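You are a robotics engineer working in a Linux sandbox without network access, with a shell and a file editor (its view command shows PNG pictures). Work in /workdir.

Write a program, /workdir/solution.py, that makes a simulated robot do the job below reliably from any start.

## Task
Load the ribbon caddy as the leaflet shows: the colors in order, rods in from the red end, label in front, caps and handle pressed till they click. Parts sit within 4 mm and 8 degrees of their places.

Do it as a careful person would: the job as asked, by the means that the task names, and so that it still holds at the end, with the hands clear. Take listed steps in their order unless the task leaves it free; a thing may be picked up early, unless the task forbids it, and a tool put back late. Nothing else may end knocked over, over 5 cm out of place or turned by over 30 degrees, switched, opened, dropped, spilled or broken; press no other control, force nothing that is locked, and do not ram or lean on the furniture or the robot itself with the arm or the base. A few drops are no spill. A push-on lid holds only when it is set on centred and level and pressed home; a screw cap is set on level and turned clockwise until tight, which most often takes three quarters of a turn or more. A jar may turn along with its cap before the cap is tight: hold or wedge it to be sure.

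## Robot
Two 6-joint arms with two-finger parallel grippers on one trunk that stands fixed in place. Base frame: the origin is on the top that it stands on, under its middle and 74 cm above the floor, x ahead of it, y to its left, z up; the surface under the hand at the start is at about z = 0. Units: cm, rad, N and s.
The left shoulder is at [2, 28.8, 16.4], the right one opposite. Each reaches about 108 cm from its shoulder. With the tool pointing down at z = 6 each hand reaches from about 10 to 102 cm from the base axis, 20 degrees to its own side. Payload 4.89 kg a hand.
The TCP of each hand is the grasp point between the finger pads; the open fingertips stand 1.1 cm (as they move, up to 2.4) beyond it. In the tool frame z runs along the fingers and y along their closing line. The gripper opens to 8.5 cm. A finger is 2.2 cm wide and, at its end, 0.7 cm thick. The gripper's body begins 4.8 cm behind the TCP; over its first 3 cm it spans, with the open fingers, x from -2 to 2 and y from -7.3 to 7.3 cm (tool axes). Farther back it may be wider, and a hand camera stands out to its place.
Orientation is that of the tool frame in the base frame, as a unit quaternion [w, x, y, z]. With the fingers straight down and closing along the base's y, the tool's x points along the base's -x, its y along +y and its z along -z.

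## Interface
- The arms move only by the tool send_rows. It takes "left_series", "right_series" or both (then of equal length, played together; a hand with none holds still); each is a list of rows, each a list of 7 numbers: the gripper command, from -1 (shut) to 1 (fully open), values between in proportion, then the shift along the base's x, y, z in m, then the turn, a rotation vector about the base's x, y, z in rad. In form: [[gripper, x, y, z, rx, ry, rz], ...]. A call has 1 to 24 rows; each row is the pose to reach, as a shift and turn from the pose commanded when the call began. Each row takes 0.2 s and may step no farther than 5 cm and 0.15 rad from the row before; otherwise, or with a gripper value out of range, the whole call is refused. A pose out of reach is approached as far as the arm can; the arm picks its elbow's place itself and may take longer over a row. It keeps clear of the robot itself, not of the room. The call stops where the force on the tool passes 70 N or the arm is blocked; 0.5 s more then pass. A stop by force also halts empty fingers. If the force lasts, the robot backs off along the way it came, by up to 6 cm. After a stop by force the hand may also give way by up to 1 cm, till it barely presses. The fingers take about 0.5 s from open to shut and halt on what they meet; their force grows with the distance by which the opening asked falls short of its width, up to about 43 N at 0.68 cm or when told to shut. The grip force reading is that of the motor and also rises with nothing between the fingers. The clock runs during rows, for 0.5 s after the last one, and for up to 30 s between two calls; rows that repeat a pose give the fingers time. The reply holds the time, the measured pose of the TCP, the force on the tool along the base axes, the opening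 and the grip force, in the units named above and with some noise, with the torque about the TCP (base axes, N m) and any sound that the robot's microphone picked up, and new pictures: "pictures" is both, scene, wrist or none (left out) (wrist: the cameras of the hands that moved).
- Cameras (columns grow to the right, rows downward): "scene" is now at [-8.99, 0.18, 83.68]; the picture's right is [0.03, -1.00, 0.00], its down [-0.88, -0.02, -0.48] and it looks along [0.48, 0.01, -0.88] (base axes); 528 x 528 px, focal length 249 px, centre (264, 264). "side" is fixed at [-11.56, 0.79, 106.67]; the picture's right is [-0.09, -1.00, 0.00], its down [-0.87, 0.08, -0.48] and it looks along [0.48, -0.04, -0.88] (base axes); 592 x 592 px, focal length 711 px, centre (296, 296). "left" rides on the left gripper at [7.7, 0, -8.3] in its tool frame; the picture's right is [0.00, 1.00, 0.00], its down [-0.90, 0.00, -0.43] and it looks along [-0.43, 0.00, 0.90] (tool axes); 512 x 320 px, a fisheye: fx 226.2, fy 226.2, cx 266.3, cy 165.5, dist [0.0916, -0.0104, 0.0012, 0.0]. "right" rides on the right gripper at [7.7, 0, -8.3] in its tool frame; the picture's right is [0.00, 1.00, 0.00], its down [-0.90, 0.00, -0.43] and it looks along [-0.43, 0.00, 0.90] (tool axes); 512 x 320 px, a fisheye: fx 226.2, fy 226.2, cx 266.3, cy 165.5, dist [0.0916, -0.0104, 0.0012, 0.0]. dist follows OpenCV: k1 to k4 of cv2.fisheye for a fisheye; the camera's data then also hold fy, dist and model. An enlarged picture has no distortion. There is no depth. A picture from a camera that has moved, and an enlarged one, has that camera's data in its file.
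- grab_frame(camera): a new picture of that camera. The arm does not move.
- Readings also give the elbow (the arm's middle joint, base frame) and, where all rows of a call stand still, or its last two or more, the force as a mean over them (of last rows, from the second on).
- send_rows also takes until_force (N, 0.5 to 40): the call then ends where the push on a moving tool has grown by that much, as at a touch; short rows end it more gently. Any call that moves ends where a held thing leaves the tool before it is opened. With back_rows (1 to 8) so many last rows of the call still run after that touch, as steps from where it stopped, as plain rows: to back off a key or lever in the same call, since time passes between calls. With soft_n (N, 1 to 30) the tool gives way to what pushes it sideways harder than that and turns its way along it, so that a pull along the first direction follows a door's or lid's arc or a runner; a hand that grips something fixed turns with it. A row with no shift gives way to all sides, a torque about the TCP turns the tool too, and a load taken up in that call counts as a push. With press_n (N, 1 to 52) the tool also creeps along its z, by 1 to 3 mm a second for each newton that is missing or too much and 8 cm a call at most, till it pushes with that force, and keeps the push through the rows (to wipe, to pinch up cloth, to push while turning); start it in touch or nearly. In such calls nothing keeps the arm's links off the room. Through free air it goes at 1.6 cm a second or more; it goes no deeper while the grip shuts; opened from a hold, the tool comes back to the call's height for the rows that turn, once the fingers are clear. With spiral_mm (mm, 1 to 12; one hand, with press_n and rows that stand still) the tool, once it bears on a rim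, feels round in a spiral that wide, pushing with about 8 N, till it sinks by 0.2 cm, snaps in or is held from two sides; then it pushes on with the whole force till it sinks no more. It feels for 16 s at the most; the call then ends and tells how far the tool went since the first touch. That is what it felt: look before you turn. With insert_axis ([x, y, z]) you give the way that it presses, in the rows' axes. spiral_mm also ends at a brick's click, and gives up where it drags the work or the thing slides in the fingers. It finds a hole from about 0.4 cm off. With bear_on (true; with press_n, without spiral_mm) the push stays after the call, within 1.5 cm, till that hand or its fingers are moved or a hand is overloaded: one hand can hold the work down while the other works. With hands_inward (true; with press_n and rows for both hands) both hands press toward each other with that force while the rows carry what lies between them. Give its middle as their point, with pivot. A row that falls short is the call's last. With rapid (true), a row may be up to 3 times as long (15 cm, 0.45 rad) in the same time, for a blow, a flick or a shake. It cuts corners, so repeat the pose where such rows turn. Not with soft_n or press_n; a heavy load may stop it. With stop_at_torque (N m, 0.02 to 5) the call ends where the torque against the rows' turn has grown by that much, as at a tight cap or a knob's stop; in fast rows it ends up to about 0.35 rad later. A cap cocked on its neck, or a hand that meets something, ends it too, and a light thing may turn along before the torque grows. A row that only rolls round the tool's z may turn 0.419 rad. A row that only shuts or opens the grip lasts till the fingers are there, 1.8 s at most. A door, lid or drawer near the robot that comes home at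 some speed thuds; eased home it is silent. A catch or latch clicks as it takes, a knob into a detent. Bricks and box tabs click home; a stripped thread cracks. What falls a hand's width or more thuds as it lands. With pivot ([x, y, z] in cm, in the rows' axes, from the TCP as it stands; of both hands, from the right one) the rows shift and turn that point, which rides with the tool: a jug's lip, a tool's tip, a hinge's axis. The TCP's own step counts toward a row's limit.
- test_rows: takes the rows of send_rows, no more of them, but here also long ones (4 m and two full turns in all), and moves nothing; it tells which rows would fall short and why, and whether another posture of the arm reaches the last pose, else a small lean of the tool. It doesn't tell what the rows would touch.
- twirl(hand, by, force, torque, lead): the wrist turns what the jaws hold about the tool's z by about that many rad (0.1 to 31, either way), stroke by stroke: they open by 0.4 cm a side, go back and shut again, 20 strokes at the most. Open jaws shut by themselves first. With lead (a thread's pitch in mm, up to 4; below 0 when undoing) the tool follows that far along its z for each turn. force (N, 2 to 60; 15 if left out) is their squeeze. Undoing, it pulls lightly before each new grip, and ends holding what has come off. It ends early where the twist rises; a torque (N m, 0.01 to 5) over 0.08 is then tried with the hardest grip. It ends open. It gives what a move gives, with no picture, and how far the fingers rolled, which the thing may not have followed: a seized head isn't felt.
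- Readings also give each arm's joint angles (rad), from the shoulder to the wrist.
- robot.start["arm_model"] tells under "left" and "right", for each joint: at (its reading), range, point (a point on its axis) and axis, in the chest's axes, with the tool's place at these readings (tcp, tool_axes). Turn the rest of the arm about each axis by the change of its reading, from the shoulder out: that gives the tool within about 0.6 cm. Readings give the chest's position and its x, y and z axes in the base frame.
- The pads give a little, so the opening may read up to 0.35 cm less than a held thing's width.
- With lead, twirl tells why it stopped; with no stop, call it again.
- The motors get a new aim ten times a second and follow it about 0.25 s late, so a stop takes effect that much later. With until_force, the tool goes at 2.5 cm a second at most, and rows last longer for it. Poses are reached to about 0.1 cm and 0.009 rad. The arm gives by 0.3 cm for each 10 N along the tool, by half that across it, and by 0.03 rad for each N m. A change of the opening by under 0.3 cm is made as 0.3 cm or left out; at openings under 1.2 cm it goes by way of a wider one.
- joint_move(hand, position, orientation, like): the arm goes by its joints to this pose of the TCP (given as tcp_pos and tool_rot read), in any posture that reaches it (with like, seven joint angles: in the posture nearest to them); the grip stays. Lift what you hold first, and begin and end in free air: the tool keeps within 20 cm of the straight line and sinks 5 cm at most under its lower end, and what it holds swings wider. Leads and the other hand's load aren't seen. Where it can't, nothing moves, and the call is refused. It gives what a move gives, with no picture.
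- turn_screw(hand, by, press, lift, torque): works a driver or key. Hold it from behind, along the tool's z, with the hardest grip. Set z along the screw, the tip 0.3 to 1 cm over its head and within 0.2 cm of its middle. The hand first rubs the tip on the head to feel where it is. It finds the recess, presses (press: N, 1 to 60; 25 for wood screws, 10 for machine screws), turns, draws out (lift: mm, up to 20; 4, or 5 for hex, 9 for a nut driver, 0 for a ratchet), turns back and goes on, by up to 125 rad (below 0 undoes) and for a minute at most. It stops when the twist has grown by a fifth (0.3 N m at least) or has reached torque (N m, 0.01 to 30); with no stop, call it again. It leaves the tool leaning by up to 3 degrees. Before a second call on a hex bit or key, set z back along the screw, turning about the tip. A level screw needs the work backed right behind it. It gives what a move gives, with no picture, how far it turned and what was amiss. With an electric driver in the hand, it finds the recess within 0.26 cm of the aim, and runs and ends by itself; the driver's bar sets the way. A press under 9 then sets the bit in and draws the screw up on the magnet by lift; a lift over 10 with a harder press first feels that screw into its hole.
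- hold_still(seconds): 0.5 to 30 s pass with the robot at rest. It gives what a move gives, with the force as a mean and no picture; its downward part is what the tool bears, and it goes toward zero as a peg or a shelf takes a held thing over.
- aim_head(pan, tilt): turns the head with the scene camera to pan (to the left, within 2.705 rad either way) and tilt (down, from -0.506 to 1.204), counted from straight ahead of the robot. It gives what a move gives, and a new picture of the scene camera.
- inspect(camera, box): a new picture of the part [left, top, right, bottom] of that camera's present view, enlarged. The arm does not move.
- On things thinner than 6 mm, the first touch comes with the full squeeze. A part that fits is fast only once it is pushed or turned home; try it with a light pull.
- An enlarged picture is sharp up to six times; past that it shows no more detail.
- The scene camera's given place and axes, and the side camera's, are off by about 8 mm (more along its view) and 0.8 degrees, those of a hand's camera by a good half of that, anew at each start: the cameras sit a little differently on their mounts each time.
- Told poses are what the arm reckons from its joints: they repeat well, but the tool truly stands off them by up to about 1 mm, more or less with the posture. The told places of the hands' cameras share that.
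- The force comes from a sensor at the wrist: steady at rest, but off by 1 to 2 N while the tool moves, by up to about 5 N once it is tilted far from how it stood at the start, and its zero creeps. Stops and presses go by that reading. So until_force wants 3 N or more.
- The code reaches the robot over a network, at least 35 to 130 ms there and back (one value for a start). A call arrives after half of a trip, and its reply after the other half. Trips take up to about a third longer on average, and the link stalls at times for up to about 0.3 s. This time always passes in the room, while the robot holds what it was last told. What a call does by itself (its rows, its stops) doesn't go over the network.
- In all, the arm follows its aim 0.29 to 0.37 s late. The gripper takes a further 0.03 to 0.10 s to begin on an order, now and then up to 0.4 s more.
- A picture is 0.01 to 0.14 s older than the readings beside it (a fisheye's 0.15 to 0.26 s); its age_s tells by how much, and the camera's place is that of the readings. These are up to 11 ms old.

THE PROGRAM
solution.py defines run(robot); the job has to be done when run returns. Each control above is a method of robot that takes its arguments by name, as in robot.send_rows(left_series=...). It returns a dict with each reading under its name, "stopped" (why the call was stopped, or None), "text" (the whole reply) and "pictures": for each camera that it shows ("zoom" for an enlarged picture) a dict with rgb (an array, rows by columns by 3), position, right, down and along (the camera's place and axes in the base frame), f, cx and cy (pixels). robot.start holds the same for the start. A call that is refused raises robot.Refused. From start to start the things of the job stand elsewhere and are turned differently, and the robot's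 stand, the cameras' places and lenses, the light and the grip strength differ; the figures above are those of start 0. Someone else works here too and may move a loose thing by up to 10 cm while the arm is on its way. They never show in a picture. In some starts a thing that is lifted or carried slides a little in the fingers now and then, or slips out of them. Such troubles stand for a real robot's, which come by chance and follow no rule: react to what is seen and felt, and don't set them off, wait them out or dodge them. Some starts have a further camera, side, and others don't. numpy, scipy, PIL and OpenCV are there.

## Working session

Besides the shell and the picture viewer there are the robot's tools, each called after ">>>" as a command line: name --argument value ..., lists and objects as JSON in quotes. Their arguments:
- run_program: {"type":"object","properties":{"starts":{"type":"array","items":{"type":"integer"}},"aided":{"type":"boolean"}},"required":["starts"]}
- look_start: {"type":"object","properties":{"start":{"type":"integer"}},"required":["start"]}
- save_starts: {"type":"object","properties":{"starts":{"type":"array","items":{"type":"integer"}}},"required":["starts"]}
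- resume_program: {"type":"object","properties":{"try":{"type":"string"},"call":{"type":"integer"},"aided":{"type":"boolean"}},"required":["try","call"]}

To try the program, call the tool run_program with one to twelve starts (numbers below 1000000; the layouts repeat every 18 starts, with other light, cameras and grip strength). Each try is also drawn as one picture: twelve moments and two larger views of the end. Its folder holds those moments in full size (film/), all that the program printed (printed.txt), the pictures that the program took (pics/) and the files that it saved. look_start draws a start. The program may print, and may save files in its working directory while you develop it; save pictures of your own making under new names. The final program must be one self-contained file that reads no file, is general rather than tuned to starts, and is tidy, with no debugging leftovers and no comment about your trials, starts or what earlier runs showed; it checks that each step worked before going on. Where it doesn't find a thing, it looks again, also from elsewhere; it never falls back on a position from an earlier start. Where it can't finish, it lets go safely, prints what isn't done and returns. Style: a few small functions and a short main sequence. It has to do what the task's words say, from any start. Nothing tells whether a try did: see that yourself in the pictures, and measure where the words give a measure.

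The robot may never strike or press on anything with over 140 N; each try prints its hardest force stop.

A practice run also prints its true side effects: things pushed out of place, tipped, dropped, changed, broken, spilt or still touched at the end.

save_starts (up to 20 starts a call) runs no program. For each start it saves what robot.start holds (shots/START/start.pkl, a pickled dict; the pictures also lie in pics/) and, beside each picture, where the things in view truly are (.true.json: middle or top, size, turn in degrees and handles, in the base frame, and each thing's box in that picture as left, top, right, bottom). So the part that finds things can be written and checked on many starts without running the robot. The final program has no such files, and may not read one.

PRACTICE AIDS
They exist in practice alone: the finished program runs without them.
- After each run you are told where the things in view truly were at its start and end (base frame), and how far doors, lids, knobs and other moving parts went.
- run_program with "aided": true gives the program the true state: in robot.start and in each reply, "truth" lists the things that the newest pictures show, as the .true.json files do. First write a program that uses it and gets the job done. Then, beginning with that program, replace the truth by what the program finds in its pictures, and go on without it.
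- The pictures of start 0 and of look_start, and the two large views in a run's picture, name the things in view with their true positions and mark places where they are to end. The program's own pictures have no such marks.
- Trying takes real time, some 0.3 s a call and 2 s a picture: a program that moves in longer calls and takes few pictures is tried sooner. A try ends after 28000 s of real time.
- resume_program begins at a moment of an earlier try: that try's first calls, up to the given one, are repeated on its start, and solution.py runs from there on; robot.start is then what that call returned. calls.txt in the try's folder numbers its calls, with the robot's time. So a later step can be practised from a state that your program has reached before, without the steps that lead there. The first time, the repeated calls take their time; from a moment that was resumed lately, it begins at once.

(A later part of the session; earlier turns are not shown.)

```bash
cd /workdir && cat src/f_bench.py src/g_taking.py src/h_reels.py
```

```text
# ---------------------------------------------------------------- the workplace

class Bench:
    """The robot and what it knows of the things before it."""

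    def __init__(self, robot):
        self.robot, self.readings = robot, dict(robot.start)
        self.left, self.right = self.hands = Hand(self, "left", 1), Hand(self, "right", -1)
        self.head = Camera(self, "scene")
        self.caddy, self.fixtures, self.clicks = None, [], 0
        self.reels = [Part(f"{colour} reel", REELS) for colour in BACK_ROW + FRONT_ROW]
        self.rods, self.caps = [Part("rod", RODS) for _ in range(2)], [Part("cap", CAPS) for _ in range(2)]
        self.handle, self.label = Part("handle", HANDLES), Part("label", LABELS)
        self.parts = [*self.reels, *self.rods, *self.caps, self.handle, self.label]

    def call(self, control, **arguments):
        try:
            reply = getattr(self.robot, control)(**arguments)
        except self.robot.Refused as refusal:
            raise Trouble(f"{control} was refused: {refusal}") from refusal
        self.readings.update(reply)
        self.clicks += "snap" in (reply.get("heard") or "")
        return reply

    def other(self, hand):
        return self.left if hand is self.right else self.right

    def holder(self, part):
        return next((hand for hand in self.hands if hand.load is part), None)

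    def scenery(self):
        """The solids of the caddy, of what sits in it and of the things behind it."""
        seated = [solid for part in self.parts if part.seated for solid in moved(part.kind.shape.solids, part.pose)]
        return moved(CADDY.solids + self.fixtures, self.caddy) + seated

    def obstacles(self, hand, ignore=None):
        solids = [MAST, *self.other(hand).solids(), *self.scenery()]
        for part in self.parts:
            if part.pose is not None and not part.seated and part is not ignore:
                solids += moved(part.kind.shape.solids, part.pose)
        return solids

    def gaps(self, hand, poses, ignore=None):
        """The gap between the hand and the things around it at each of these poses."""
        bulk, solids = hand.bulk(max(hand.width, hand.reading("opening"))), self.obstacles(hand, ignore)
        floor = np.where(bulk[:, 2] < -4, MAT_TOP, -1.5)
        return (min(gap(solids, points), (points[:, 2] - floor).min()) for points in (apply(p, bulk) for p in poses))

    def room(self, hand, pose):
        return min(self.gaps(hand, [pose]))

    def route(self, hand, goal, *onward):
        """The lowest way through free air to a goal from which the onward poses are in reach, or None.

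        Near its ends a way may be as tight as they are; elsewhere it keeps 2 cm off everything.
        """
        here = hand.pose
        if any(hand.arm.cramped(pose) for pose in steps([goal, goal, *onward], 4)):
            return None
        ends = [(end[:2, 3], self.room(hand, end) - 0.1) for end in (here, goal)]
        for turns in ([], [here, goal], [here, DOWN, goal]):
            stops = [here, *(placed(axes, hand.hub) for axes in turns), goal]
            for height in (7, 12, 17, 23, 30):
                route = [raised(stop, height) for stop in stops] + [goal]
                poses = steps([here, *route], 2)
                needs = (min(2, *(room + 0.2 * norm(pose[:2, 3] - spot) for spot, room in ends)) for pose in poses)
                if (all(room > need for room, need in zip(self.gaps(hand, poses), needs))
                        and hand.reaches([*route, *onward], self.obstacles(hand))):
                    return route
        return None

    def travel(self, hand, *goals, margin=0.1, onward=0 * Z):
        """Takes the hand to the first of these goals that is free and from which it can shift onward."""
        for goal in goals:
            route = self.room(hand, goal) > margin and self.route(hand, goal, shift(onward) @ goal)
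            if route:
                hand.move(*route)
                return goal
        raise NoWay(f"the {hand.name} hand finds no free way")

    def park(self, hand):
        self.travel(hand, *(self.caddy @ placed(DOWN, [x, y * hand.side, 24]) for x, y in ((8, 35), (12, 30))))

    def regard(self, hand, point, distance, span, blockers):
        """Moves a hand's camera over a point and takes a view of it."""
        poses = [hand.viewpoint(point, attitude(-yaw * hand.side, lean), distance)
                 for yaw in (0, 45, -45, 90, -90) for lean in (0, -20, 20)]
        self.travel(hand, *poses, margin=2)
        return hand.look(point, span, blockers)


def upright(pose):
    return pointing(Z, pose[:3, 0], [*pose[:2, 3], 0])


def sight_caddy(view, guess, radius):
    """The caddy's pose as one view shows it."""
    turns = range(-30, 31, 3) if radius > 10 else (-2, 0, 2)
    poses = [guess @ shift(z * Z) @ turn(Z, degrees) for degrees in turns for z in (-1.2, -0.6, 0, 0.6, 1.2)]
    rough = next(scan(CADDY, view, poses, radius, 0.2, guess @ shift(5 * Z))).pose
    return best(fit(CADDY, [view], rough @ shift(nudge), [1, 1, 1, 0.02, 0.02, 0.02], (10, 6, 4, 3, 2))
                for nudge in (0 * X, 0.6 * X, -0.6 * X, 0.7 * Z, -0.7 * Z))


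def find_caddy(bench):
    """Finds the caddy roughly with the head's camera, and the leaflet and the wall behind it."""
    for middle, span in (([33, 0, 3], 70), ([33, 20, 3], 70), ([33, -20, 3], 70)):
        seen = sight_caddy(bench.head.look(middle, span), shift([*middle[:2], 0]), 25)
        if seen.quality > 0.5:
            break
    else:
        raise Trouble("the caddy is not in sight")
    guess = seen.pose @ shift(14.7 * X) @ turn(Y, 30)
    view = bench.head.look(apply(guess, 12 * Z), 75)
    rough = next(scan(LEAFLET, view, [guess], 15, 0.25, guess @ shift(15 * Z) @ turn(Y, -90))).pose
    leaflet = fit(LEAFLET, [view], rough, [1, 1, 0.5, 0.01, 0.02, 0.03], (10, 6, 4, 3)).pose
    bench.caddy = upright(seen.pose)
    bench.fixtures = WALLS + moved(LEAFLET.solids, inv(seen.pose) @ leaflet)


def solve_mount(views, caddy):
    """The correction to a camera's pose and the caddy's pose that suit these views of it."""
    traces = []
    for view in views:
        seen = sight_caddy(view, caddy, 6)
        if seen.quality > 0.62:
            caddy = upright(seen.pose)
            traces.append((view, *view.trace(CADDY, inv(view.pose) @ seen.pose)[:2]))
    spread = np.array([0.5, 0.5, 0.5, 0.01, 0.01, 0.01, 3, 3, 0.05, 0.001, 0.001, 0.1])

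    def relative(x, view):
        return inv(view.pose @ twist(x[:6])) @ caddy @ twist(x[6:])

    def cost(x):
        misses = [view.project(apply(relative(x * spread, view), points)) - pixels for view, points, pixels in traces]
        return np.concatenate([x, *(0.15 * miss.ravel() for miss in misses)])

    rough = least_squares(cost, np.zeros(12)).x * spread
    fine, quality = refine(CADDY, views, lambda x, view: relative(rough + x, view), 0.3 * spread, (4, 3, 2))
    return twist((rough + fine)[:6]), Fit(caddy @ twist((rough + fine)[6:]), quality)


def calibrate(bench, hand):
    """Views the caddy from several sides; finds the hand camera's correction and white, and the caddy's pose."""
    middle, views = apply(bench.caddy, 4 * Z), []
    for distance in (30, 27, 33):
        for yaw, lean, aside in ((0, -10, 10), (0, -10, -10), (0, 10, 0), (90, 25, 0), (-90, 0, 0)):
            with contextlib.suppress(NoWay):
                axes = attitude(-yaw * hand.side, lean)
                bench.travel(hand, hand.viewpoint(middle + aside * hand.side * Y, axes, distance))
                views.append(hand.look(middle, 30))
        correction, seen = solve_mount(views, bench.caddy)
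        if seen.quality > 0.55:
            hand.correction, hand.caddy, bench.caddy = correction, seen.pose, seen.pose
            wall = apply(seen.pose @ shift([0, WALL_OUT - 0.5, WALL_TOP]), np.linspace(-6.5 * X, 6.5 * X))
            hand.white = np.nanmedian([view.colour(apply(view.pose @ inv(view.pose @ correction), wall))
                                       for view in views], axis=0)
            return
    raise Trouble(f"the {hand.name} camera does not see the caddy well")


def refit_caddy(view, guess):
    """The caddy's pose near a guess, given that it can only slide and turn on the mat."""
    return fit(CADDY, [view], guess, [0.5, 0.5, 0.001, 0.0001, 0.0001, 0.03], (10, 6, 4, 3, 2))


def caddy_moved(hand):
    seen = refit_caddy(hand.look(apply(hand.caddy, 4 * Z), 30), hand.caddy)
    return seen.quality < 0.3 or apart(seen.pose, hand.caddy) > 0.25


def relocate(bench, hand):
    """Finds the caddy again, since it slides when it is pushed."""
    for radius in (4, 12, 20):
        view = bench.regard(hand, apply(bench.caddy, 4 * Z), 26 + radius / 2, 26 + radius, [])
        seen = refit_caddy(view, hand.caddy)
        if seen.quality < 0.6:
            rough = upright(inv(hand.caddy) @ sight_caddy(view, hand.caddy, radius).pose)
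            seen = best([seen, refit_caddy(view, hand.caddy @ rough)])
        if seen.quality > 0.5:
            break
    else:
        raise Trouble("the caddy is not clear")
    motion = seen.pose @ inv(hand.caddy)
    bench.fixtures = moved(bench.fixtures, inv(motion @ bench.caddy) @ bench.caddy)
    for owner in (bench, *bench.hands):
        owner.caddy = motion @ owner.caddy
    for part in bench.parts:
        if part.seated:
            part.pose = motion @ part.pose


# ---------------------------------------------------------------- finding and taking parts

# A makeshift grip serves only to lay a part down in a better way.
Grip = namedtuple("Grip", "pose width opening makeshift", defaults=(False,))
STANDOFF = 7

# Places around the caddy that cover the mat, and those that cover the table beyond it.
NEAR_TILES = [(9, 18), (9, 35), (-11, 35), (-11, 18), (9, -18), (9, -35), (-11, -35), (-11, -18), (-12, 0), (10, 0)]
FAR_TILES = [(24, 32), (24, -32), (9, 50), (-8, 50), (9, -50), (-8, -50), (-26, 18), (-26, -18)]


def nearer_hand(bench, point):
    return bench.left if apply(inv(bench.caddy), point)[1] > 3 else bench.right


def note(bench, seen):
    """Enters one view's sightings: each is a known part seen again, a missing one or one that was moved."""
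    loose = [part for part in bench.parts if not part.seated and not bench.holder(part)]
    for name, pose in seen:
        alike = [part for part in loose if part.name == name]
        if alike:
            part = min(alike, key=lambda part: 2 if part.pose is None else apart(part.pose, pose))
            part.pose, part.place = pose, apply(pose, part.kind.shape.middle)
            loose.remove(part)


def survey(bench, point, kinds):
    """Looks down at the table around a point and notes the parts of these kinds. Long ones take two views."""
    hand = nearer_hand(bench, point)
    views = [bench.regard(hand, point, 32, 34, bench.scenery())]
    if kinds[0].long:
        bench.travel(hand, *(shift([x, y, 0]) @ hand.pose for x in (10, -10) for y in (-4, 4)), margin=2)
        views.append(hand.look(point, 34, bench.scenery()))
    for kind in kinds:
        note(bench, sightings(views, kind, point, 12, kind.matches))


def search(bench, part):
    """Looks for a part until it is found, beginning where it is likeliest."""
    part.pose, tiles = None, [apply(bench.caddy, [x, y, 2]) for x, y in NEAR_TILES + FAR_TILES]
    if part.place is not None:
        tiles = [np.array([*part.place[:2], 2]), *sorted(tiles, key=lambda tile: norm(tile - part.place))]
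    for tile in tiles:
        with contextlib.suppress(NoWay):
            survey(bench, tile, [part.kind])
        if part.pose is not None:
            return
    raise Trouble(f"the {part.name} is nowhere to be seen")


def examine(bench, hand, part):
    """Takes a close look at a part, unless the caddy hides it; tells whether it still lies where it was last seen."""
    middle = apply(part.pose, part.kind.shape.middle)
    if hidden(bench.scenery(), middle[None], hand.told_pose()[:3, 3])[0]:
        return True
    view = hand.look(middle, part.kind.span, bench.scenery())
    if part.kind.long:  # It is measured from farther off, where both its ends show.
        seen = [(part.kind.identify(view, part.pose), part.pose)]
    else:
        seen = sightings([view], part.kind, middle, 1.7, 1)
    part.pose, part.place = next((pose for name, pose in seen if name == part.name), None), middle
    return part.pose is not None


def approach(bench, hands, part, grips):
    """Brings one of these hands before a part, open, for the best of the grips that is free and in reach."""
    choices = []
    for hand in hands:
        for grip in grips(hand, part.pose):
            before, hand.width = grip.pose @ shift(-STANDOFF * Z), grip.opening
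            room = min(bench.gaps(hand, steps([before, grip.pose], 2), part))
            failed = any(norm(grip.pose - pose) < 0.6 for pose in part.failed_grips)
            drawbacks = failed, room < 0.1, hand is not hands[0], grip.makeshift, room < 0.4, room < 0.8
            choices += [(drawbacks, hand, grip, before)] if room > -0.3 else []
    for _, hand, grip, before in sorted(choices, key=lambda choice: choice[0]):
        hand.width = grip.opening
        route = bench.route(hand, before, grip.pose, raised(grip.pose, 12), placed(grip.pose, hand.hub))
        if route:
            hand.move(*route)
            return hand, grip
    part.pose = None
    raise NoWay(f"there is no free way to grip the {part.name}")


def take(bench, part, grips, preferred=None):
    """Finds a part, grips it in one of the given ways and lifts it; gives the hand that holds it."""
    if bench.holder(part):
        return bench.holder(part)
    for _ in range(3):
        if part.pose is None or part.kind.long:
            search(bench, part)
        first = preferred or nearer_hand(bench, part.pose[:3, 3])
        taker, grip = approach(bench, [first, bench.other(first)], part, grips)
        if examine(bench, taker, part):
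            break
        part.failed_grips.append(grip.pose)
    else:
        raise Trouble(f"the {part.name} is not clear from close by")
    _, grip = approach(bench, [taker], part, grips)
    probe = fingertip(grip.width) - fingertip(grip.opening) + 0.1
    try:
        short = taker.push(grip.pose @ shift(probe * Z), 5)
        if short > 0.6:
            raise Trouble(f"the {taker.name} hand met something on its way to the {part.name}")
        taker.back_off(probe + np.clip(short, 0, 0.15))
        taker.grasp(part, part.pose, grip.width)
    except Trouble:
        part.pose = None
        part.failed_grips.append(grip.pose)
        taker.back_off(STANDOFF)
        raise
    taker.lift(5)
    return taker


def set_down(bench, hand, elsewhere=False):
    """Puts what a hand holds back where it lay, or elsewhere on the mat, in the attitude in which it lay."""
    middle = apply(hand.picked_at @ hand.grip, hand.load.kind.shape.middle)
    spots = [apply(bench.caddy, [x, y * hand.side, 0]) for y in (24, 19, 28) for x in (9, 4, -2, -8)]
    poses = [shift((spot - middle) * (1, 1, 0)) @ hand.picked_at for spot in [middle, *spots][elsewhere:]]
    starts = (shift(3 * Z) @ pose for pose in poses if bench.room(hand, pose) > 1.2 * elsewhere)
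    hand.push(shift(-4 * Z) @ bench.travel(hand, *starts, onward=-3 * Z))
    hand.release(min(hand.held_width + 1.2, FULL_OPENING))
    hand.lift(6)


def lay_down(bench, hand, *attitudes):
    """Puts what a hand holds on a free spot of the mat, with the tool in the first of these attitudes that fits."""
    for axes in attitudes:
        hand.picked_at = shift((MAT_TOP + 1) * Z) @ axes @ shift(-hand.grip[:3, 3])
        with contextlib.suppress(NoWay):
            set_down(bench, hand, elsewhere=True)
            break
    else:
        raise NoWay(f"there is no room to lay the {hand.load.name} down")
    bench.park(hand)


@contextlib.contextmanager
def or_put_back(bench, hand):
    """Where the enclosed steps go wrong, sets down what the hand holds, so that it is gripped anew."""
    try:
        yield
    except Trouble:
        hand.check_hold()
        if hand.load:
            set_down(bench, hand)
        raise


def pass_on(bench, giver, grip):
    """Lets the other hand take a held part with this grip; gives that hand."""
    taker = bench.other(giver)
    taker.width = grip.opening
    bench.travel(taker, grip.pose @ shift(-5 * Z), onward=5 * grip.pose[:3, 2])
    try:
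        if taker.push(grip.pose, 6) > 0.4:
            raise Trouble(f"the {taker.name} hand met something on its way to the {giver.load.name}")
        taker.grasp(giver.load, giver.pose @ giver.grip, grip.width)
    except Trouble:
        taker.back_off(5)
        raise
    giver.load = None
    giver.fingers(giver.held_width + 1.8)
    giver.back_off(8)
    return taker


def check_load(hand, roll=0.03):
    """Looks at what a hand holds and corrects where it sits between the fingers."""
    shape, guess = hand.load.kind.bare, hand.pose @ hand.grip
    view = hand.look(guess[:3, 3], hand.load.kind.span * 0.7)
    plane = pointing(view.pose[:3, 3] - guess[:3, 3], hand.pose[:3, 0], guess[:3, 3])
    pivot = placed(hand.pose, guess[:3, 3])
    poses = [shift(depth * plane[:3, 2]) @ pivot @ turn(Y, degrees) @ inv(pivot) @ guess
             for depth in (-0.8, -0.4, 0, 0.4, 0.8) for degrees in range(-24, 25, 6)]
    starts = [guess, next(scan(shape, view, poses, 1.5, 0.05, plane)).pose]
    slid = best(fit(shape, [view], start, [0.4, 0.1, 0.4, roll, 0.1, 0.03], axes=hand.pose) for start in starts)
    stayed = best(fit(shape, [view], shift(nudge * hand.pose[:3, 1]) @ guess, [0.1, 0.1, 0.1, roll, 0.02, 0.02],
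                      (4, 3, 2), hand.pose) for nudge in (0, -0.1, 0.1))
    seen = slid if slid.quality > stayed.quality + 0.1 else stayed
    if seen.quality < 0.3:
        raise Trouble(f"the {hand.load.name} is not clear in the {hand.name} hand")
    hand.grip = inv(hand.pose) @ seen.pose


def around(pitch, rings):
    """Offsets in a plane that cover it evenly, the smallest first."""
    marks = range(-rings, rings + 1)
    spots = [pitch * np.array([a + b / 2, b * 0.866, 0]) for a in marks for b in marks if abs(a + b) <= rings]
    return sorted(spots, key=lambda spot: (round(norm(spot), 2), math.atan2(spot[1], spot[0])))


def feel_in(hand, goals, way, slack, force, retreat):
    """Pushes toward each goal in turn, until the hand gets within slack of one. Way is in the tool's axes."""
    for goal in goals:
        left = way @ (inv(hand.pose) @ goal)[:3, 3]
        hand.move(hand.pose @ shift(-retreat * way), goal @ shift(-(left + retreat) * way))
        if hand.push(goal @ shift(slack * way), force) < 2 * slack:
            return
    raise Trouble(f"the {hand.load.name} does not go in")


def press(bench, ways, limit):
    """Presses with each hand of ways along its way, up to a click or this force, and eases off again."""
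    def step(distance):
        series = [hand.series([shift(distance * way) @ hand.pose] * 2) for hand, way in ways.items()]
        bench.call("send_rows", **dict(pair for one in series for pair in one.items()))
        return np.mean([-way @ hand.reading("wrist_force") for hand, way in ways.items()])

    clicks, rest = bench.clicks, step(0)
    for _ in range(18):
        force = step(0.12) - rest
        if bench.clicks > clicks or force > limit:
            break
    step(-0.025 * force)


def check_seat(hand, part, shape, seat, confirm=None):
    """Looks whether a part that was let go sits in its place. One that doesn't counts as lost."""
    for _ in range(3):
        view = hand.look(seat[:3, 3], part.kind.span, moved(CADDY.solids, hand.caddy))
        for nudge in around(0.2, 2):
            pose, quality = fit(shape, [view], shift(nudge) @ seat, [0.15, 0.15, 0.15, 0.04, 0.04, 0.001], (4, 3, 2))
            if apart(pose, seat) < 0.8 and (confirm(view, pose) if confirm else quality > 0.45):
                part.pose, part.seated = seat, True
                return
        hand.back_off(3)
    part.pose, part.place = None, seat[:3, 3]
    raise Trouble(f"the {part.name} is not seen in its place")


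# ---------------------------------------------------------------- reels

def rim_grips(hand, pose):
    """The ways to take a lying reel by its rim, the handiest first."""
    way_in = -pose[:3, 2] * np.sign(pose[2, 2])
    choices = [(yaw, lean) for yaw in range(-135, 136, 15) for lean in (0, 15, 30, 45)]
    for yaw, lean in sorted(choices, key=lambda choice: abs(choice[0] - 75) + 12 * choice[1]):
        site = pointing(way_in, attitude(-yaw * hand.side, 0)[:3, 0], pose[:3, 3])
        yield Grip(pinch(site, lean, 5, 0.6), 5, 6.6)


def hand_over(bench, giver):
    """Passes a reel that is held by its rim to the other hand, which takes it by its faces."""
    def site():
        return pointing(giver.grip[:3, 2] * np.sign(giver.grip[2, 2]), X, giver.grip[:3, 3])

    lean = math.degrees(rotvec(site())[1])
    meetings = [bench.caddy @ shift([x, y * giver.side, z + lean / 7]) @ attitude(-90 * giver.side, 45 - lean / 2)
                for y in (22, 17) for x in (2, 6) for z in (12, 15, 18)]
    poses = [meeting @ inv(site()) for meeting in meetings]
    try:
        bench.travel(giver, *poses, margin=2, onward=-8 * poses[0][:3, 2])
    except NoWay:
        set_down(bench, giver, elsewhere=True)
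        raise
    check_load(giver)
    meeting = giver.pose @ site()
    faces = pointing(meeting[:3, 0], -giver.side * meeting[:3, 1], meeting[:3, 3])
    return pass_on(bench, giver, Grip(pinch(faces, 0, 1.8, -1.0), 1.8, 3.6))


def seat_reel(bench, reel):
    index = bench.reels.index(reel)
    seat = shift([ROW_X if index < 5 else -ROW_X, (index % 5 - 2) * POCKET_PITCH, ROD_Z])
    hand = take(bench, reel, rim_grips)
    if hand.held_width > 3:
        hand = hand_over(bench, hand)

    def goal(aside=0):
        return hand.caddy @ shift(aside * Y) @ seat @ DOWN @ shift(-hand.grip[:3, 3] * (1, 0, 1))

    bench.travel(hand, shift(6 * Z) @ goal())
    if caddy_moved(hand):
        relocate(bench, hand)
        bench.travel(hand, shift(6 * Z) @ goal())
    check_load(hand)
    hand.move(shift(6 * Z) @ goal(), shift(2.5 * Z) @ goal())
    try:
        asides = (0, -0.08, 0.08, -0.16, 0.16, -0.28, 0.28, 0)
        feel_in(hand, [shift(0.25 * Z) @ goal(aside) for aside in asides], Z, 0.65, 4, 0.4)
        hand.release(2.5)
    finally:
        hand.lift(6)
    check_seat(hand, reel, REEL, hand.caddy @ seat @ ALONG_ROW)
```

```bash
cd /workdir && cat src/i_rods.py src/j_caps.py src/k_top.py src/z_main.py
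```

```text
# ---------------------------------------------------------------- rods

def rod_grips(hand, pose):
    """The ways to take a rod: by its head, so that the right hand's camera looks along it, or else by its shaft."""
    depth = np.clip(pose[2, 3] - MAT_TOP - 0.15, 0.85, 1.4)
    rolls = (0, -10, 10, -20, 20, -26, 26) if depth > 1.2 else (0, -10, 10)
    for roll in rolls if hand.side < 0 and abs(pose[2, 2]) < 0.14 else ():
        site = pointing(-Z, -pose[:3, 2], apply(pose, -0.85 * Z)) @ turn(X, roll)
        yield Grip(pinch(site, 25 - abs(roll) / 7, 2, depth - abs(roll) / 60), 2, 2.9)
    for roll, station, end in itertools.product((0, -15, 15), (5, 8, 11, 14, 3, 18), (-1, 1)):
        across = unit(np.cross(Z, pose[:3, 2]))
        site = pointing(np.cross(across, pose[:3, 2]), end * pose[:3, 2], apply(pose, station * Z))
        yield Grip(pinch(site @ turn(X, roll), 0, 0.8, 0.6), 0.8, 1.8, True)


def take_rod(bench, rod):
    """Takes a rod by its head with the right hand. One that can't be had so first goes to a free spot."""
    for _ in range(4):
        hand = take(bench, rod, rod_grips, bench.right)
        if hand.held_width > 1:
            hand.grip = pointing(hand.grip[:3, 2], -Y, hand.grip[:3, 3])
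            return
        lay_down(bench, hand, attitude(-90 * np.sign(hand.grip[0, 2]), 0))
    raise Trouble("a rod does not lie right")


def on_row(caddy, row, y):
    """Poses on a row's axis with their z along it, rolled more and more away from the robot."""
    origin = caddy @ shift([ROW_X * (1 - 2 * row), y, ROD_Z])
    return [origin @ ALONG_ROW @ turn(Z, roll) for roll in (0, 12, 24, 36)]


def brace(bench, hand, row, y, opening):
    """Sets the fingers' ends against one end of the caddy, to take a push that comes from the other end."""
    touch = inv(ALONG_ROW) @ attitude(-90 * hand.side, 45) @ shift([1.1, 0, -fingertip(opening)])
    hand.width, inward = opening, -2.5 * hand.side * hand.caddy[:3, 1]
    starts = [spot @ touch for spot in on_row(hand.caddy, row, (y + 2.5) * hand.side)]
    hand.push(shift(inward) @ bench.travel(hand, *starts, onward=1.4 * inward), 3)


def sight_rod(hand):
    """Looks along the held rod and corrects where it sits in the hand; gives the caddy's pose in the same view."""
    rod = hand.pose @ hand.grip
    view = hand.look(apply(rod, 6 * Z), 12)
    caddy = fit(CADDY, [view], hand.caddy, [0.2, 0.001, 0.2, 0.0001, 0.0001, 0.0001]).pose
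    head = locate(ROD_HEAD, view, rod, 1, depth=0.2)
    view.blockers = []
    tip = locate(ROD_END, view, head.pose @ shift(ROD_TIP * Z), 3)
    if min(head.quality, tip.quality) < 0.4:
        raise Trouble("the rod is not clear in the hand")
    seen = pointing((tip.pose - head.pose)[:3, 3], -hand.pose[:3, 1], head.pose[:3, 3])
    hand.grip = inv(hand.pose) @ seen
    return caddy


def sight_tip(hand, hole):
    """Looks in through the white wall's hole; gives how far off its axis the rod's even end face stands."""
    view = hand.look(hole[:3, 3], 3)
    hole = locate(HOLE, view, hole, 1).pose
    spots = np.insert(np.stack(np.meshgrid(*[np.arange(-0.45, 0.46, 0.015)] * 2), -1), 2, 0, axis=2)
    pixels = view.pixels(apply(hole @ shift(-1.5 * Z), spots)).astype(np.float32)
    patch = cv2.remap(view.smooth, pixels[..., 0], pixels[..., 1], cv2.INTER_LINEAR)
    mean, square = (cv2.blur(patch ** power, (9, 9)) for power in (1, 2))
    evenness = is_wood(mean ** 2 / view.white) * (norm(spots, axis=2) < 0.42) / ((square - mean ** 2).sum(2) + 3) ** 2
    return hole[:3, :3] @ np.average(spots.reshape(-1, 3), 0, evenness.ravel() + 1e-12)


def thread(hand, watcher, seat, far_hole):
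    """Passes the held rod through the red wall, the reels and the white wall, steering by the other camera."""
    to_tool, way, pivot = inv(hand.grip), hand.grip[:3, 2], seat @ shift((HEAD_HALF + 0.5) * Z)

    def steered(rod, aside):
        """The rod's pose, turned about the red hole so that its tip moves aside."""
        return pivot @ twist([0, 0, 0, *np.cross(Z, aside) / 18]) @ inv(pivot) @ rod

    feel_in(hand, [seat @ shift(aside - 19.6 * Z) @ to_tool for aside in around(0.25, 2)], way, 0.3, 4, 0.7)
    feel_in(hand, [steered(seat, aside) @ shift(-3 * Z) @ to_tool for aside in around(0.4, 1)], way, 0.3, 6, 0.7)
    for look in range(20):
        offset = sight_tip(watcher, far_hole) @ seat[:3, :3]
        if norm(offset) > 0.12 and look % 4 < 3:
            hand.move(steered(hand.pose @ hand.grip, -offset) @ to_tool)
            continue
        before = hand.pose
        if hand.push(before @ shift(2.9 * way), 6) < 0.7:
            return
        hand.move(before)
    raise Trouble("the rod does not go through the white wall")


def seat_rod(bench, rod):
    hand, helper, row = bench.right, bench.left, sum(other.seated for other in bench.rods)
    relocate(bench, hand)
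    take_rod(bench, rod)
    starts = [spot @ inv(hand.grip) for spot in on_row(shift(-1.2 * Z) @ hand.caddy, row, ROD_HOME - 23)]
    bench.travel(hand, *starts, onward=23 * hand.caddy[:3, 1])
    brace(bench, helper, row, WALL_OUT + 0.05, 3)
    with or_put_back(bench, hand):
        caddy = sight_rod(hand)
        seat = pointing(caddy[:3, 1], (hand.pose @ hand.grip)[:3, 0], on_row(caddy, row, ROD_HOME)[0][:3, 3])
        try:
            thread(hand, helper, seat, on_row(helper.caddy, row, WALL_OUT)[0])
        except Trouble:
            hand.move(seat @ shift(-23 * Z) @ inv(hand.grip), stride=1)
            raise
        finally:
            helper.back_off(5)
    hand.release(2.9)
    hand.back_off(5)
    check_seat(hand, rod, ROD_HEAD, seat)


# ---------------------------------------------------------------- caps

def cap_grips(hand, pose):
    """The ways to take a cap: aslant, so that a quarter turn of the left hand lays it level, or to tip or move it."""
    yaws = sorted(range(-135, 136, 15), key=lambda yaw: abs(yaw - 30))
    sites = [placed(attitude(-yaw * hand.side, 0), pose[:3, 3]) for yaw in yaws]
    if pose[2, 2] > 0.7:
        yield from (Grip(pinch(site, -50, 2, 0.5), 2, 3.2) for site in sites if hand.side > 0)
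        choices = itertools.product((40, 0), sites)
    elif pose[2, 2] < -0.7:
        choices = itertools.product((40, -50, 0), sites)
    else:
        along_it = pointing(-Z, pose[:3, 2], pose[:3, 3])
        turns = [(40, 0), (-50, 180), (0, 0), (0, 180), (40, 180), (-50, 0)]
        turns += itertools.product((0, 40, -50), (90, -90))
        choices = [(lean, along_it @ turn(Z, yaw)) for lean, yaw in turns]
    for lean, site in choices:
        inside = np.array([0.14 * np.sign(lean), 0, fingertip(2) - (0.02 if lean else 0.55)])
        width = 1.6 if abs(site[:3, 1] @ pose[:3, 2]) > 0.7 else 2
        yield Grip(site @ turn(Y, -lean) @ shift(-inside), width, width + 1.1, True)


def take_cap(bench, cap):
    """Takes a cap aslant with the left hand as it stands on its mouth. Any other is first tipped or moved."""
    for _ in range(5):
        hand = take(bench, cap, cap_grips, bench.left)
        lean = round(angle(hand.picked_at[:3, 0], Z) - 90, -1)
        if hand is bench.left and lean == -50 and (hand.picked_at @ hand.grip)[2, 2] > 0.7:
            return
        leans = [other for other in (lean - 90, lean, lean + 90) if abs(other) <= 50]
        choices = [attitude(yaw, other) for yaw in (-90, 90, 0) for other in leans]
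        choices.sort(key=lambda axes: axes[1, 2] * hand.side / 10 - (axes @ hand.grip)[:3, 2] @ (Z + Y / 2))
        lay_down(bench, hand, *choices)
    raise Trouble("a cap does not stand right")


def sight_cap(hand):
    """Looks at the held cap end on and corrects how high it sits between the fingers."""
    cap = hand.pose @ hand.grip
    view = hand.look(cap[:3, 3], 7)
    seen = best(fit(CAP, [view], cap @ shift(offset * Y), [0.03, 0.1, 0.05, 0.01, 0.001, 0.001], (4, 3, 2))
                for offset in np.arange(-0.72, 0.73, 0.06))
    if seen.quality < 0.33:
        raise Trouble("the cap is not clear in the hand")
    hand.grip = inv(hand.pose) @ seen.pose


def slip_on(bench, hand, row):
    """Puts the held cap on a rod's end; gives the pose of that end."""
    hand.grip = pointing(hand.grip[:3, 2], Y, hand.grip[:3, 3])
    stubs = on_row(shift(-0.07 * Z) @ hand.caddy, row, ROD_HOME + ROD_TIP)
    aloft = shift([0, -2.7, 2.5]) @ inv(hand.grip)
    stub = bench.travel(hand, *(stub @ aloft for stub in stubs), onward=(0, -2, -2.7)) @ inv(aloft)
    stub = locate(ROD_STUB, hand.look(stub[:3, 3], 4), stub, 0.25).pose
    hand.move(stub @ shift(2 * Z) @ inv(hand.grip))
    with or_put_back(bench, hand):
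        try:
            sight_cap(hand)
            goals = [stub @ shift(aside) @ inv(hand.grip) for aside in around(0.2, 2)]
            feel_in(hand, goals[:13], -hand.grip[:3, 2], 0.2, 4, 0.6)
        except Trouble:
            hand.move(stub @ shift(2.5 * Z) @ inv(hand.grip))
            raise
    return stub


def seat_cap(bench, cap):
    hand, helper, row = bench.left, bench.right, sum(other.seated for other in bench.caps)
    relocate(bench, hand)
    take_cap(bench, cap)
    brace(bench, helper, row, WALL_OUT + 1.65, 0)
    try:
        clicks, stub = bench.clicks, slip_on(bench, hand, row)
        ways = {hand: -stub[:3, 2], helper: stub[:3, 2]}
        press(bench, ways, 26)
        hand.release(3)
        hand.back_off(4)
        if bench.clicks == clicks:
            check_seat(hand, cap, CAP, stub)
            brace(bench, hand, row, WALL_OUT + 1.9, 0)
            press(bench, ways, 40)
            hand.back_off(4)
        cap.pose, cap.seated = stub, True
    finally:
        helper.back_off(4)
    if bench.clicks == clicks:
        print("Not done: a cap is on, but it did not click.")


# ---------------------------------------------------------------- handle and label

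def crosswise(hand, pose):
    """The sites on a part that lies along its y from which the hand reaches down and closes across it."""
    ends = sorted((pose[:3, 1], -pose[:3, 1]), key=lambda end: -end[1] * hand.side)
    return [pointing(-Z, end, pose[:3, 3]) for end in ends]


def handle_grips(hand, pose):
    """The ways to take the handle, the fingertips above the mat: by its middle or, in a tight spot, near an end."""
    middle_rolls = (0, 10, -10) if pose[2, 3] > MAT_TOP + 0.3 else (0,)
    for offset, opening, rolls in ((0, 2.6, middle_rolls), (6.5, 2.1, (0, 3, -3))):
        for roll, site in itertools.product(rolls, crosswise(hand, pose)):
            depth = pose[2, 3] - MAT_TOP - 0.1 - abs(roll) / 35
            yield Grip(pinch(site @ shift(-offset * X) @ turn(X, roll), 0, 1.6, depth), 1.6, opening)


def label_grips(hand, pose):
    for lean in (0, 15, -15):
        for site in crosswise(hand, pose @ shift(1.7 * Z)):
            yield Grip(pinch(site, lean, 0.2, 1), 0.2, 2)


def turn_over(bench, giver, heading):
    """Gives the handle a quarter turn about its length by passing it to the other hand, and lays it down.

    With heading -1 it is laid down end for end, so that the next quarter turn goes on the same way round.
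    """
    rolled = turn(X, -45 * giver.side) @ DOWN
    bench.park(bench.other(giver))
    bench.travel(giver, *(bench.caddy @ shift([x, 0, z]) @ rolled for x in (4, 8) for z in (18, 22)), margin=2)
    site = placed(turn(X, 90 * giver.side) @ giver.pose, apply(giver.pose, [5.5, 0, giver.grip[2, 3]]))
    taker = pass_on(bench, giver, Grip(pinch(site, 0, 1.6, 0.45), 1.55, 3.2))
    taker.load.upside_down = False
    lay_down(bench, taker, attitude(-90 * heading * taker.side, 0))


def take_handle(bench, handle):
    """Takes the upright handle from straight above. Where it can't be had so, it is first turned or moved."""
    for _ in range(5):
        hand = take(bench, handle, handle_grips)
        on_its_side = hand.fingers(0) < 1.5
        if on_its_side or handle.upside_down:
            turn_over(bench, hand, 1 if on_its_side else -1)
        elif angle(hand.picked_at[:3, 2], -Z) > 3 or abs(hand.grip[0, 3]) > 1:
            set_down(bench, hand, elsewhere=True)
        else:
            hand.grip = pointing(-Z, Y, hand.grip[:3, 3])
            return hand
    raise Trouble("the handle does not lie right")


def bring_over(bench, hand, spot):
    """Brings the held part above its opening at a spot of the caddy, facing as it lay; gives its seat."""
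    bench.park(bench.other(hand))
    seat = hand.caddy @ shift(spot) @ turn(Z, 0 if (hand.picked_at @ hand.grip)[1, 1] > 0 else 180)
    bench.travel(hand, seat @ shift(4 * Z) @ inv(hand.grip))
    check_load(hand, 0.003)
    return seat


def seat_handle(bench, handle):
    """Presses the handle into its notches. Where it goes down without a click, it is upside down."""
    bench.park(bench.left)
    relocate(bench, bench.right)
    hand, clicks = take_handle(bench, handle), bench.clicks
    with or_put_back(bench, hand):
        seat = bring_over(bench, hand, [0, 0, NOTCH_FLOOR + 0.7])
        goals = [seat @ shift(aside + 0.6 * Z) @ inv(hand.grip) for aside in around(0.2, 2)]
        feel_in(hand, goals, -hand.grip[:3, 2], 0.25, 7, 0.9)
        press(bench, {hand: -Z}, 22)
        if bench.clicks == clicks:
            hand.wiggle_down(22, 3)
        if bench.clicks == clicks:
            press(bench, {hand: -Z}, 32)
        if bench.clicks == clicks:
            handle.upside_down = (inv(seat) @ hand.pose @ hand.grip)[2, 3] < 0.2
            hand.lift(4)
            raise Trouble("the handle does not click")
    hand.release(3)
    handle.pose, handle.seated = seat, True
    hand.lift(5)


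def seat_label(bench, label):
    bench.park(bench.left)
    relocate(bench, bench.right)
    hand = take(bench, label, label_grips, bench.right)
    seat = bring_over(bench, hand, [SLOT_X, 0, 2.9])
    hand.move(*(seat @ shift(height * Z) @ inv(hand.grip) for height in (4, 1.5)))
    hand.wiggle_down(6, 4)
    if (inv(seat) @ hand.pose @ hand.grip)[2, 3] > 0.5:
        hand.lift(3)
        raise Trouble("the label does not go in")
    hand.release(1.3)
    hand.lift(5)
    check_seat(hand, label, LABEL, seat, shows_card)


# ---------------------------------------------------------------- the job

# A picture that makes no sense ends a step like any other trouble.
MISHAPS = Trouble, ValueError, cv2.error


def take_stock(bench):
    """Finds the caddy, sets up both hands' cameras on it and looks the mat over."""
    find_caddy(bench)
    for hand in bench.hands:
        bench.park(hand)
    for hand in bench.hands:
        calibrate(bench, hand)
        for x, y in NEAR_TILES:
            tile = apply(bench.caddy, [x, y, 2])
            if nearer_hand(bench, tile) is hand:
                survey(bench, tile, [REELS, CAPS, LABELS] if y else [RODS, HANDLES])
        bench.park(hand)
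    bench.rods.sort(key=lambda rod: 0 if rod.pose is None else -rod.pose[0, 3])
    for rod in bench.rods:
        if rod.pose is not None:
            bench.fixtures += moved(ROD_STANDS, inv(bench.caddy) @ pointing(rod.pose[:3, 2], Z, rod.pose[:3, 3]))


def seat_one(bench, step, parts):
    """Seats one of these like parts: one that is held, else the one that has been tried least."""
    waiting = [part for part in parts if not part.seated]
    if waiting:
        part = min(waiting, key=lambda part: (not bench.holder(part), part.tries))
        part.tries += 1
        step(bench, part)


def recover(bench):
    """After a mishap: notes what has left the fingers, takes the hands clear and finds the caddy again."""
    for hand in bench.hands:
        hand.check_hold()
    if bench.right.caddy is not None:
        for hand in bench.hands:
            with contextlib.suppress(Trouble):
                bench.park(hand)
        with contextlib.suppress(Trouble):
            relocate(bench, bench.right)
            bench.park(bench.right)


def persist(bench, step, *arguments):
    """Does a step, and begins it anew where it goes wrong."""
    for _ in range(6):
        try:
            return step(bench, *arguments)
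        except MISHAPS as trouble:
            print(f"Trying again: {trouble}.")
            recover(bench)
    raise Trouble("a step failed six times")


def withdraw(bench):
    """Sets down whatever is still held, if need be right where the hand is, and takes the hands clear."""
    for hand in bench.hands:
        with contextlib.suppress(Trouble):
            if hand.load:
                set_down(bench, hand)
        with contextlib.suppress(Trouble):
            if hand.load:
                hand.push(placed(hand.pose, [*hand.pose[:2, 3], 0]))
                hand.release(hand.held_width + 1.2)
                hand.lift(6)
            bench.park(hand)


def run(robot):
    bench = Bench(robot)
    try:
        persist(bench, take_stock)
        for reel in bench.reels:
            persist(bench, seat_one, seat_reel, [reel])
        for step, parts in ((seat_rod, bench.rods), (seat_cap, bench.caps),
                            (seat_handle, [bench.handle]), (seat_label, [bench.label])):
            for _ in parts:
                persist(bench, seat_one, step, parts)
    except MISHAPS as trouble:
        print(f"Stopped: {trouble}. Not done: {', '.join(part.name for part in bench.parts if not part.seated)}.")
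    if bench.caddy is not None:
        withdraw(bench)
```

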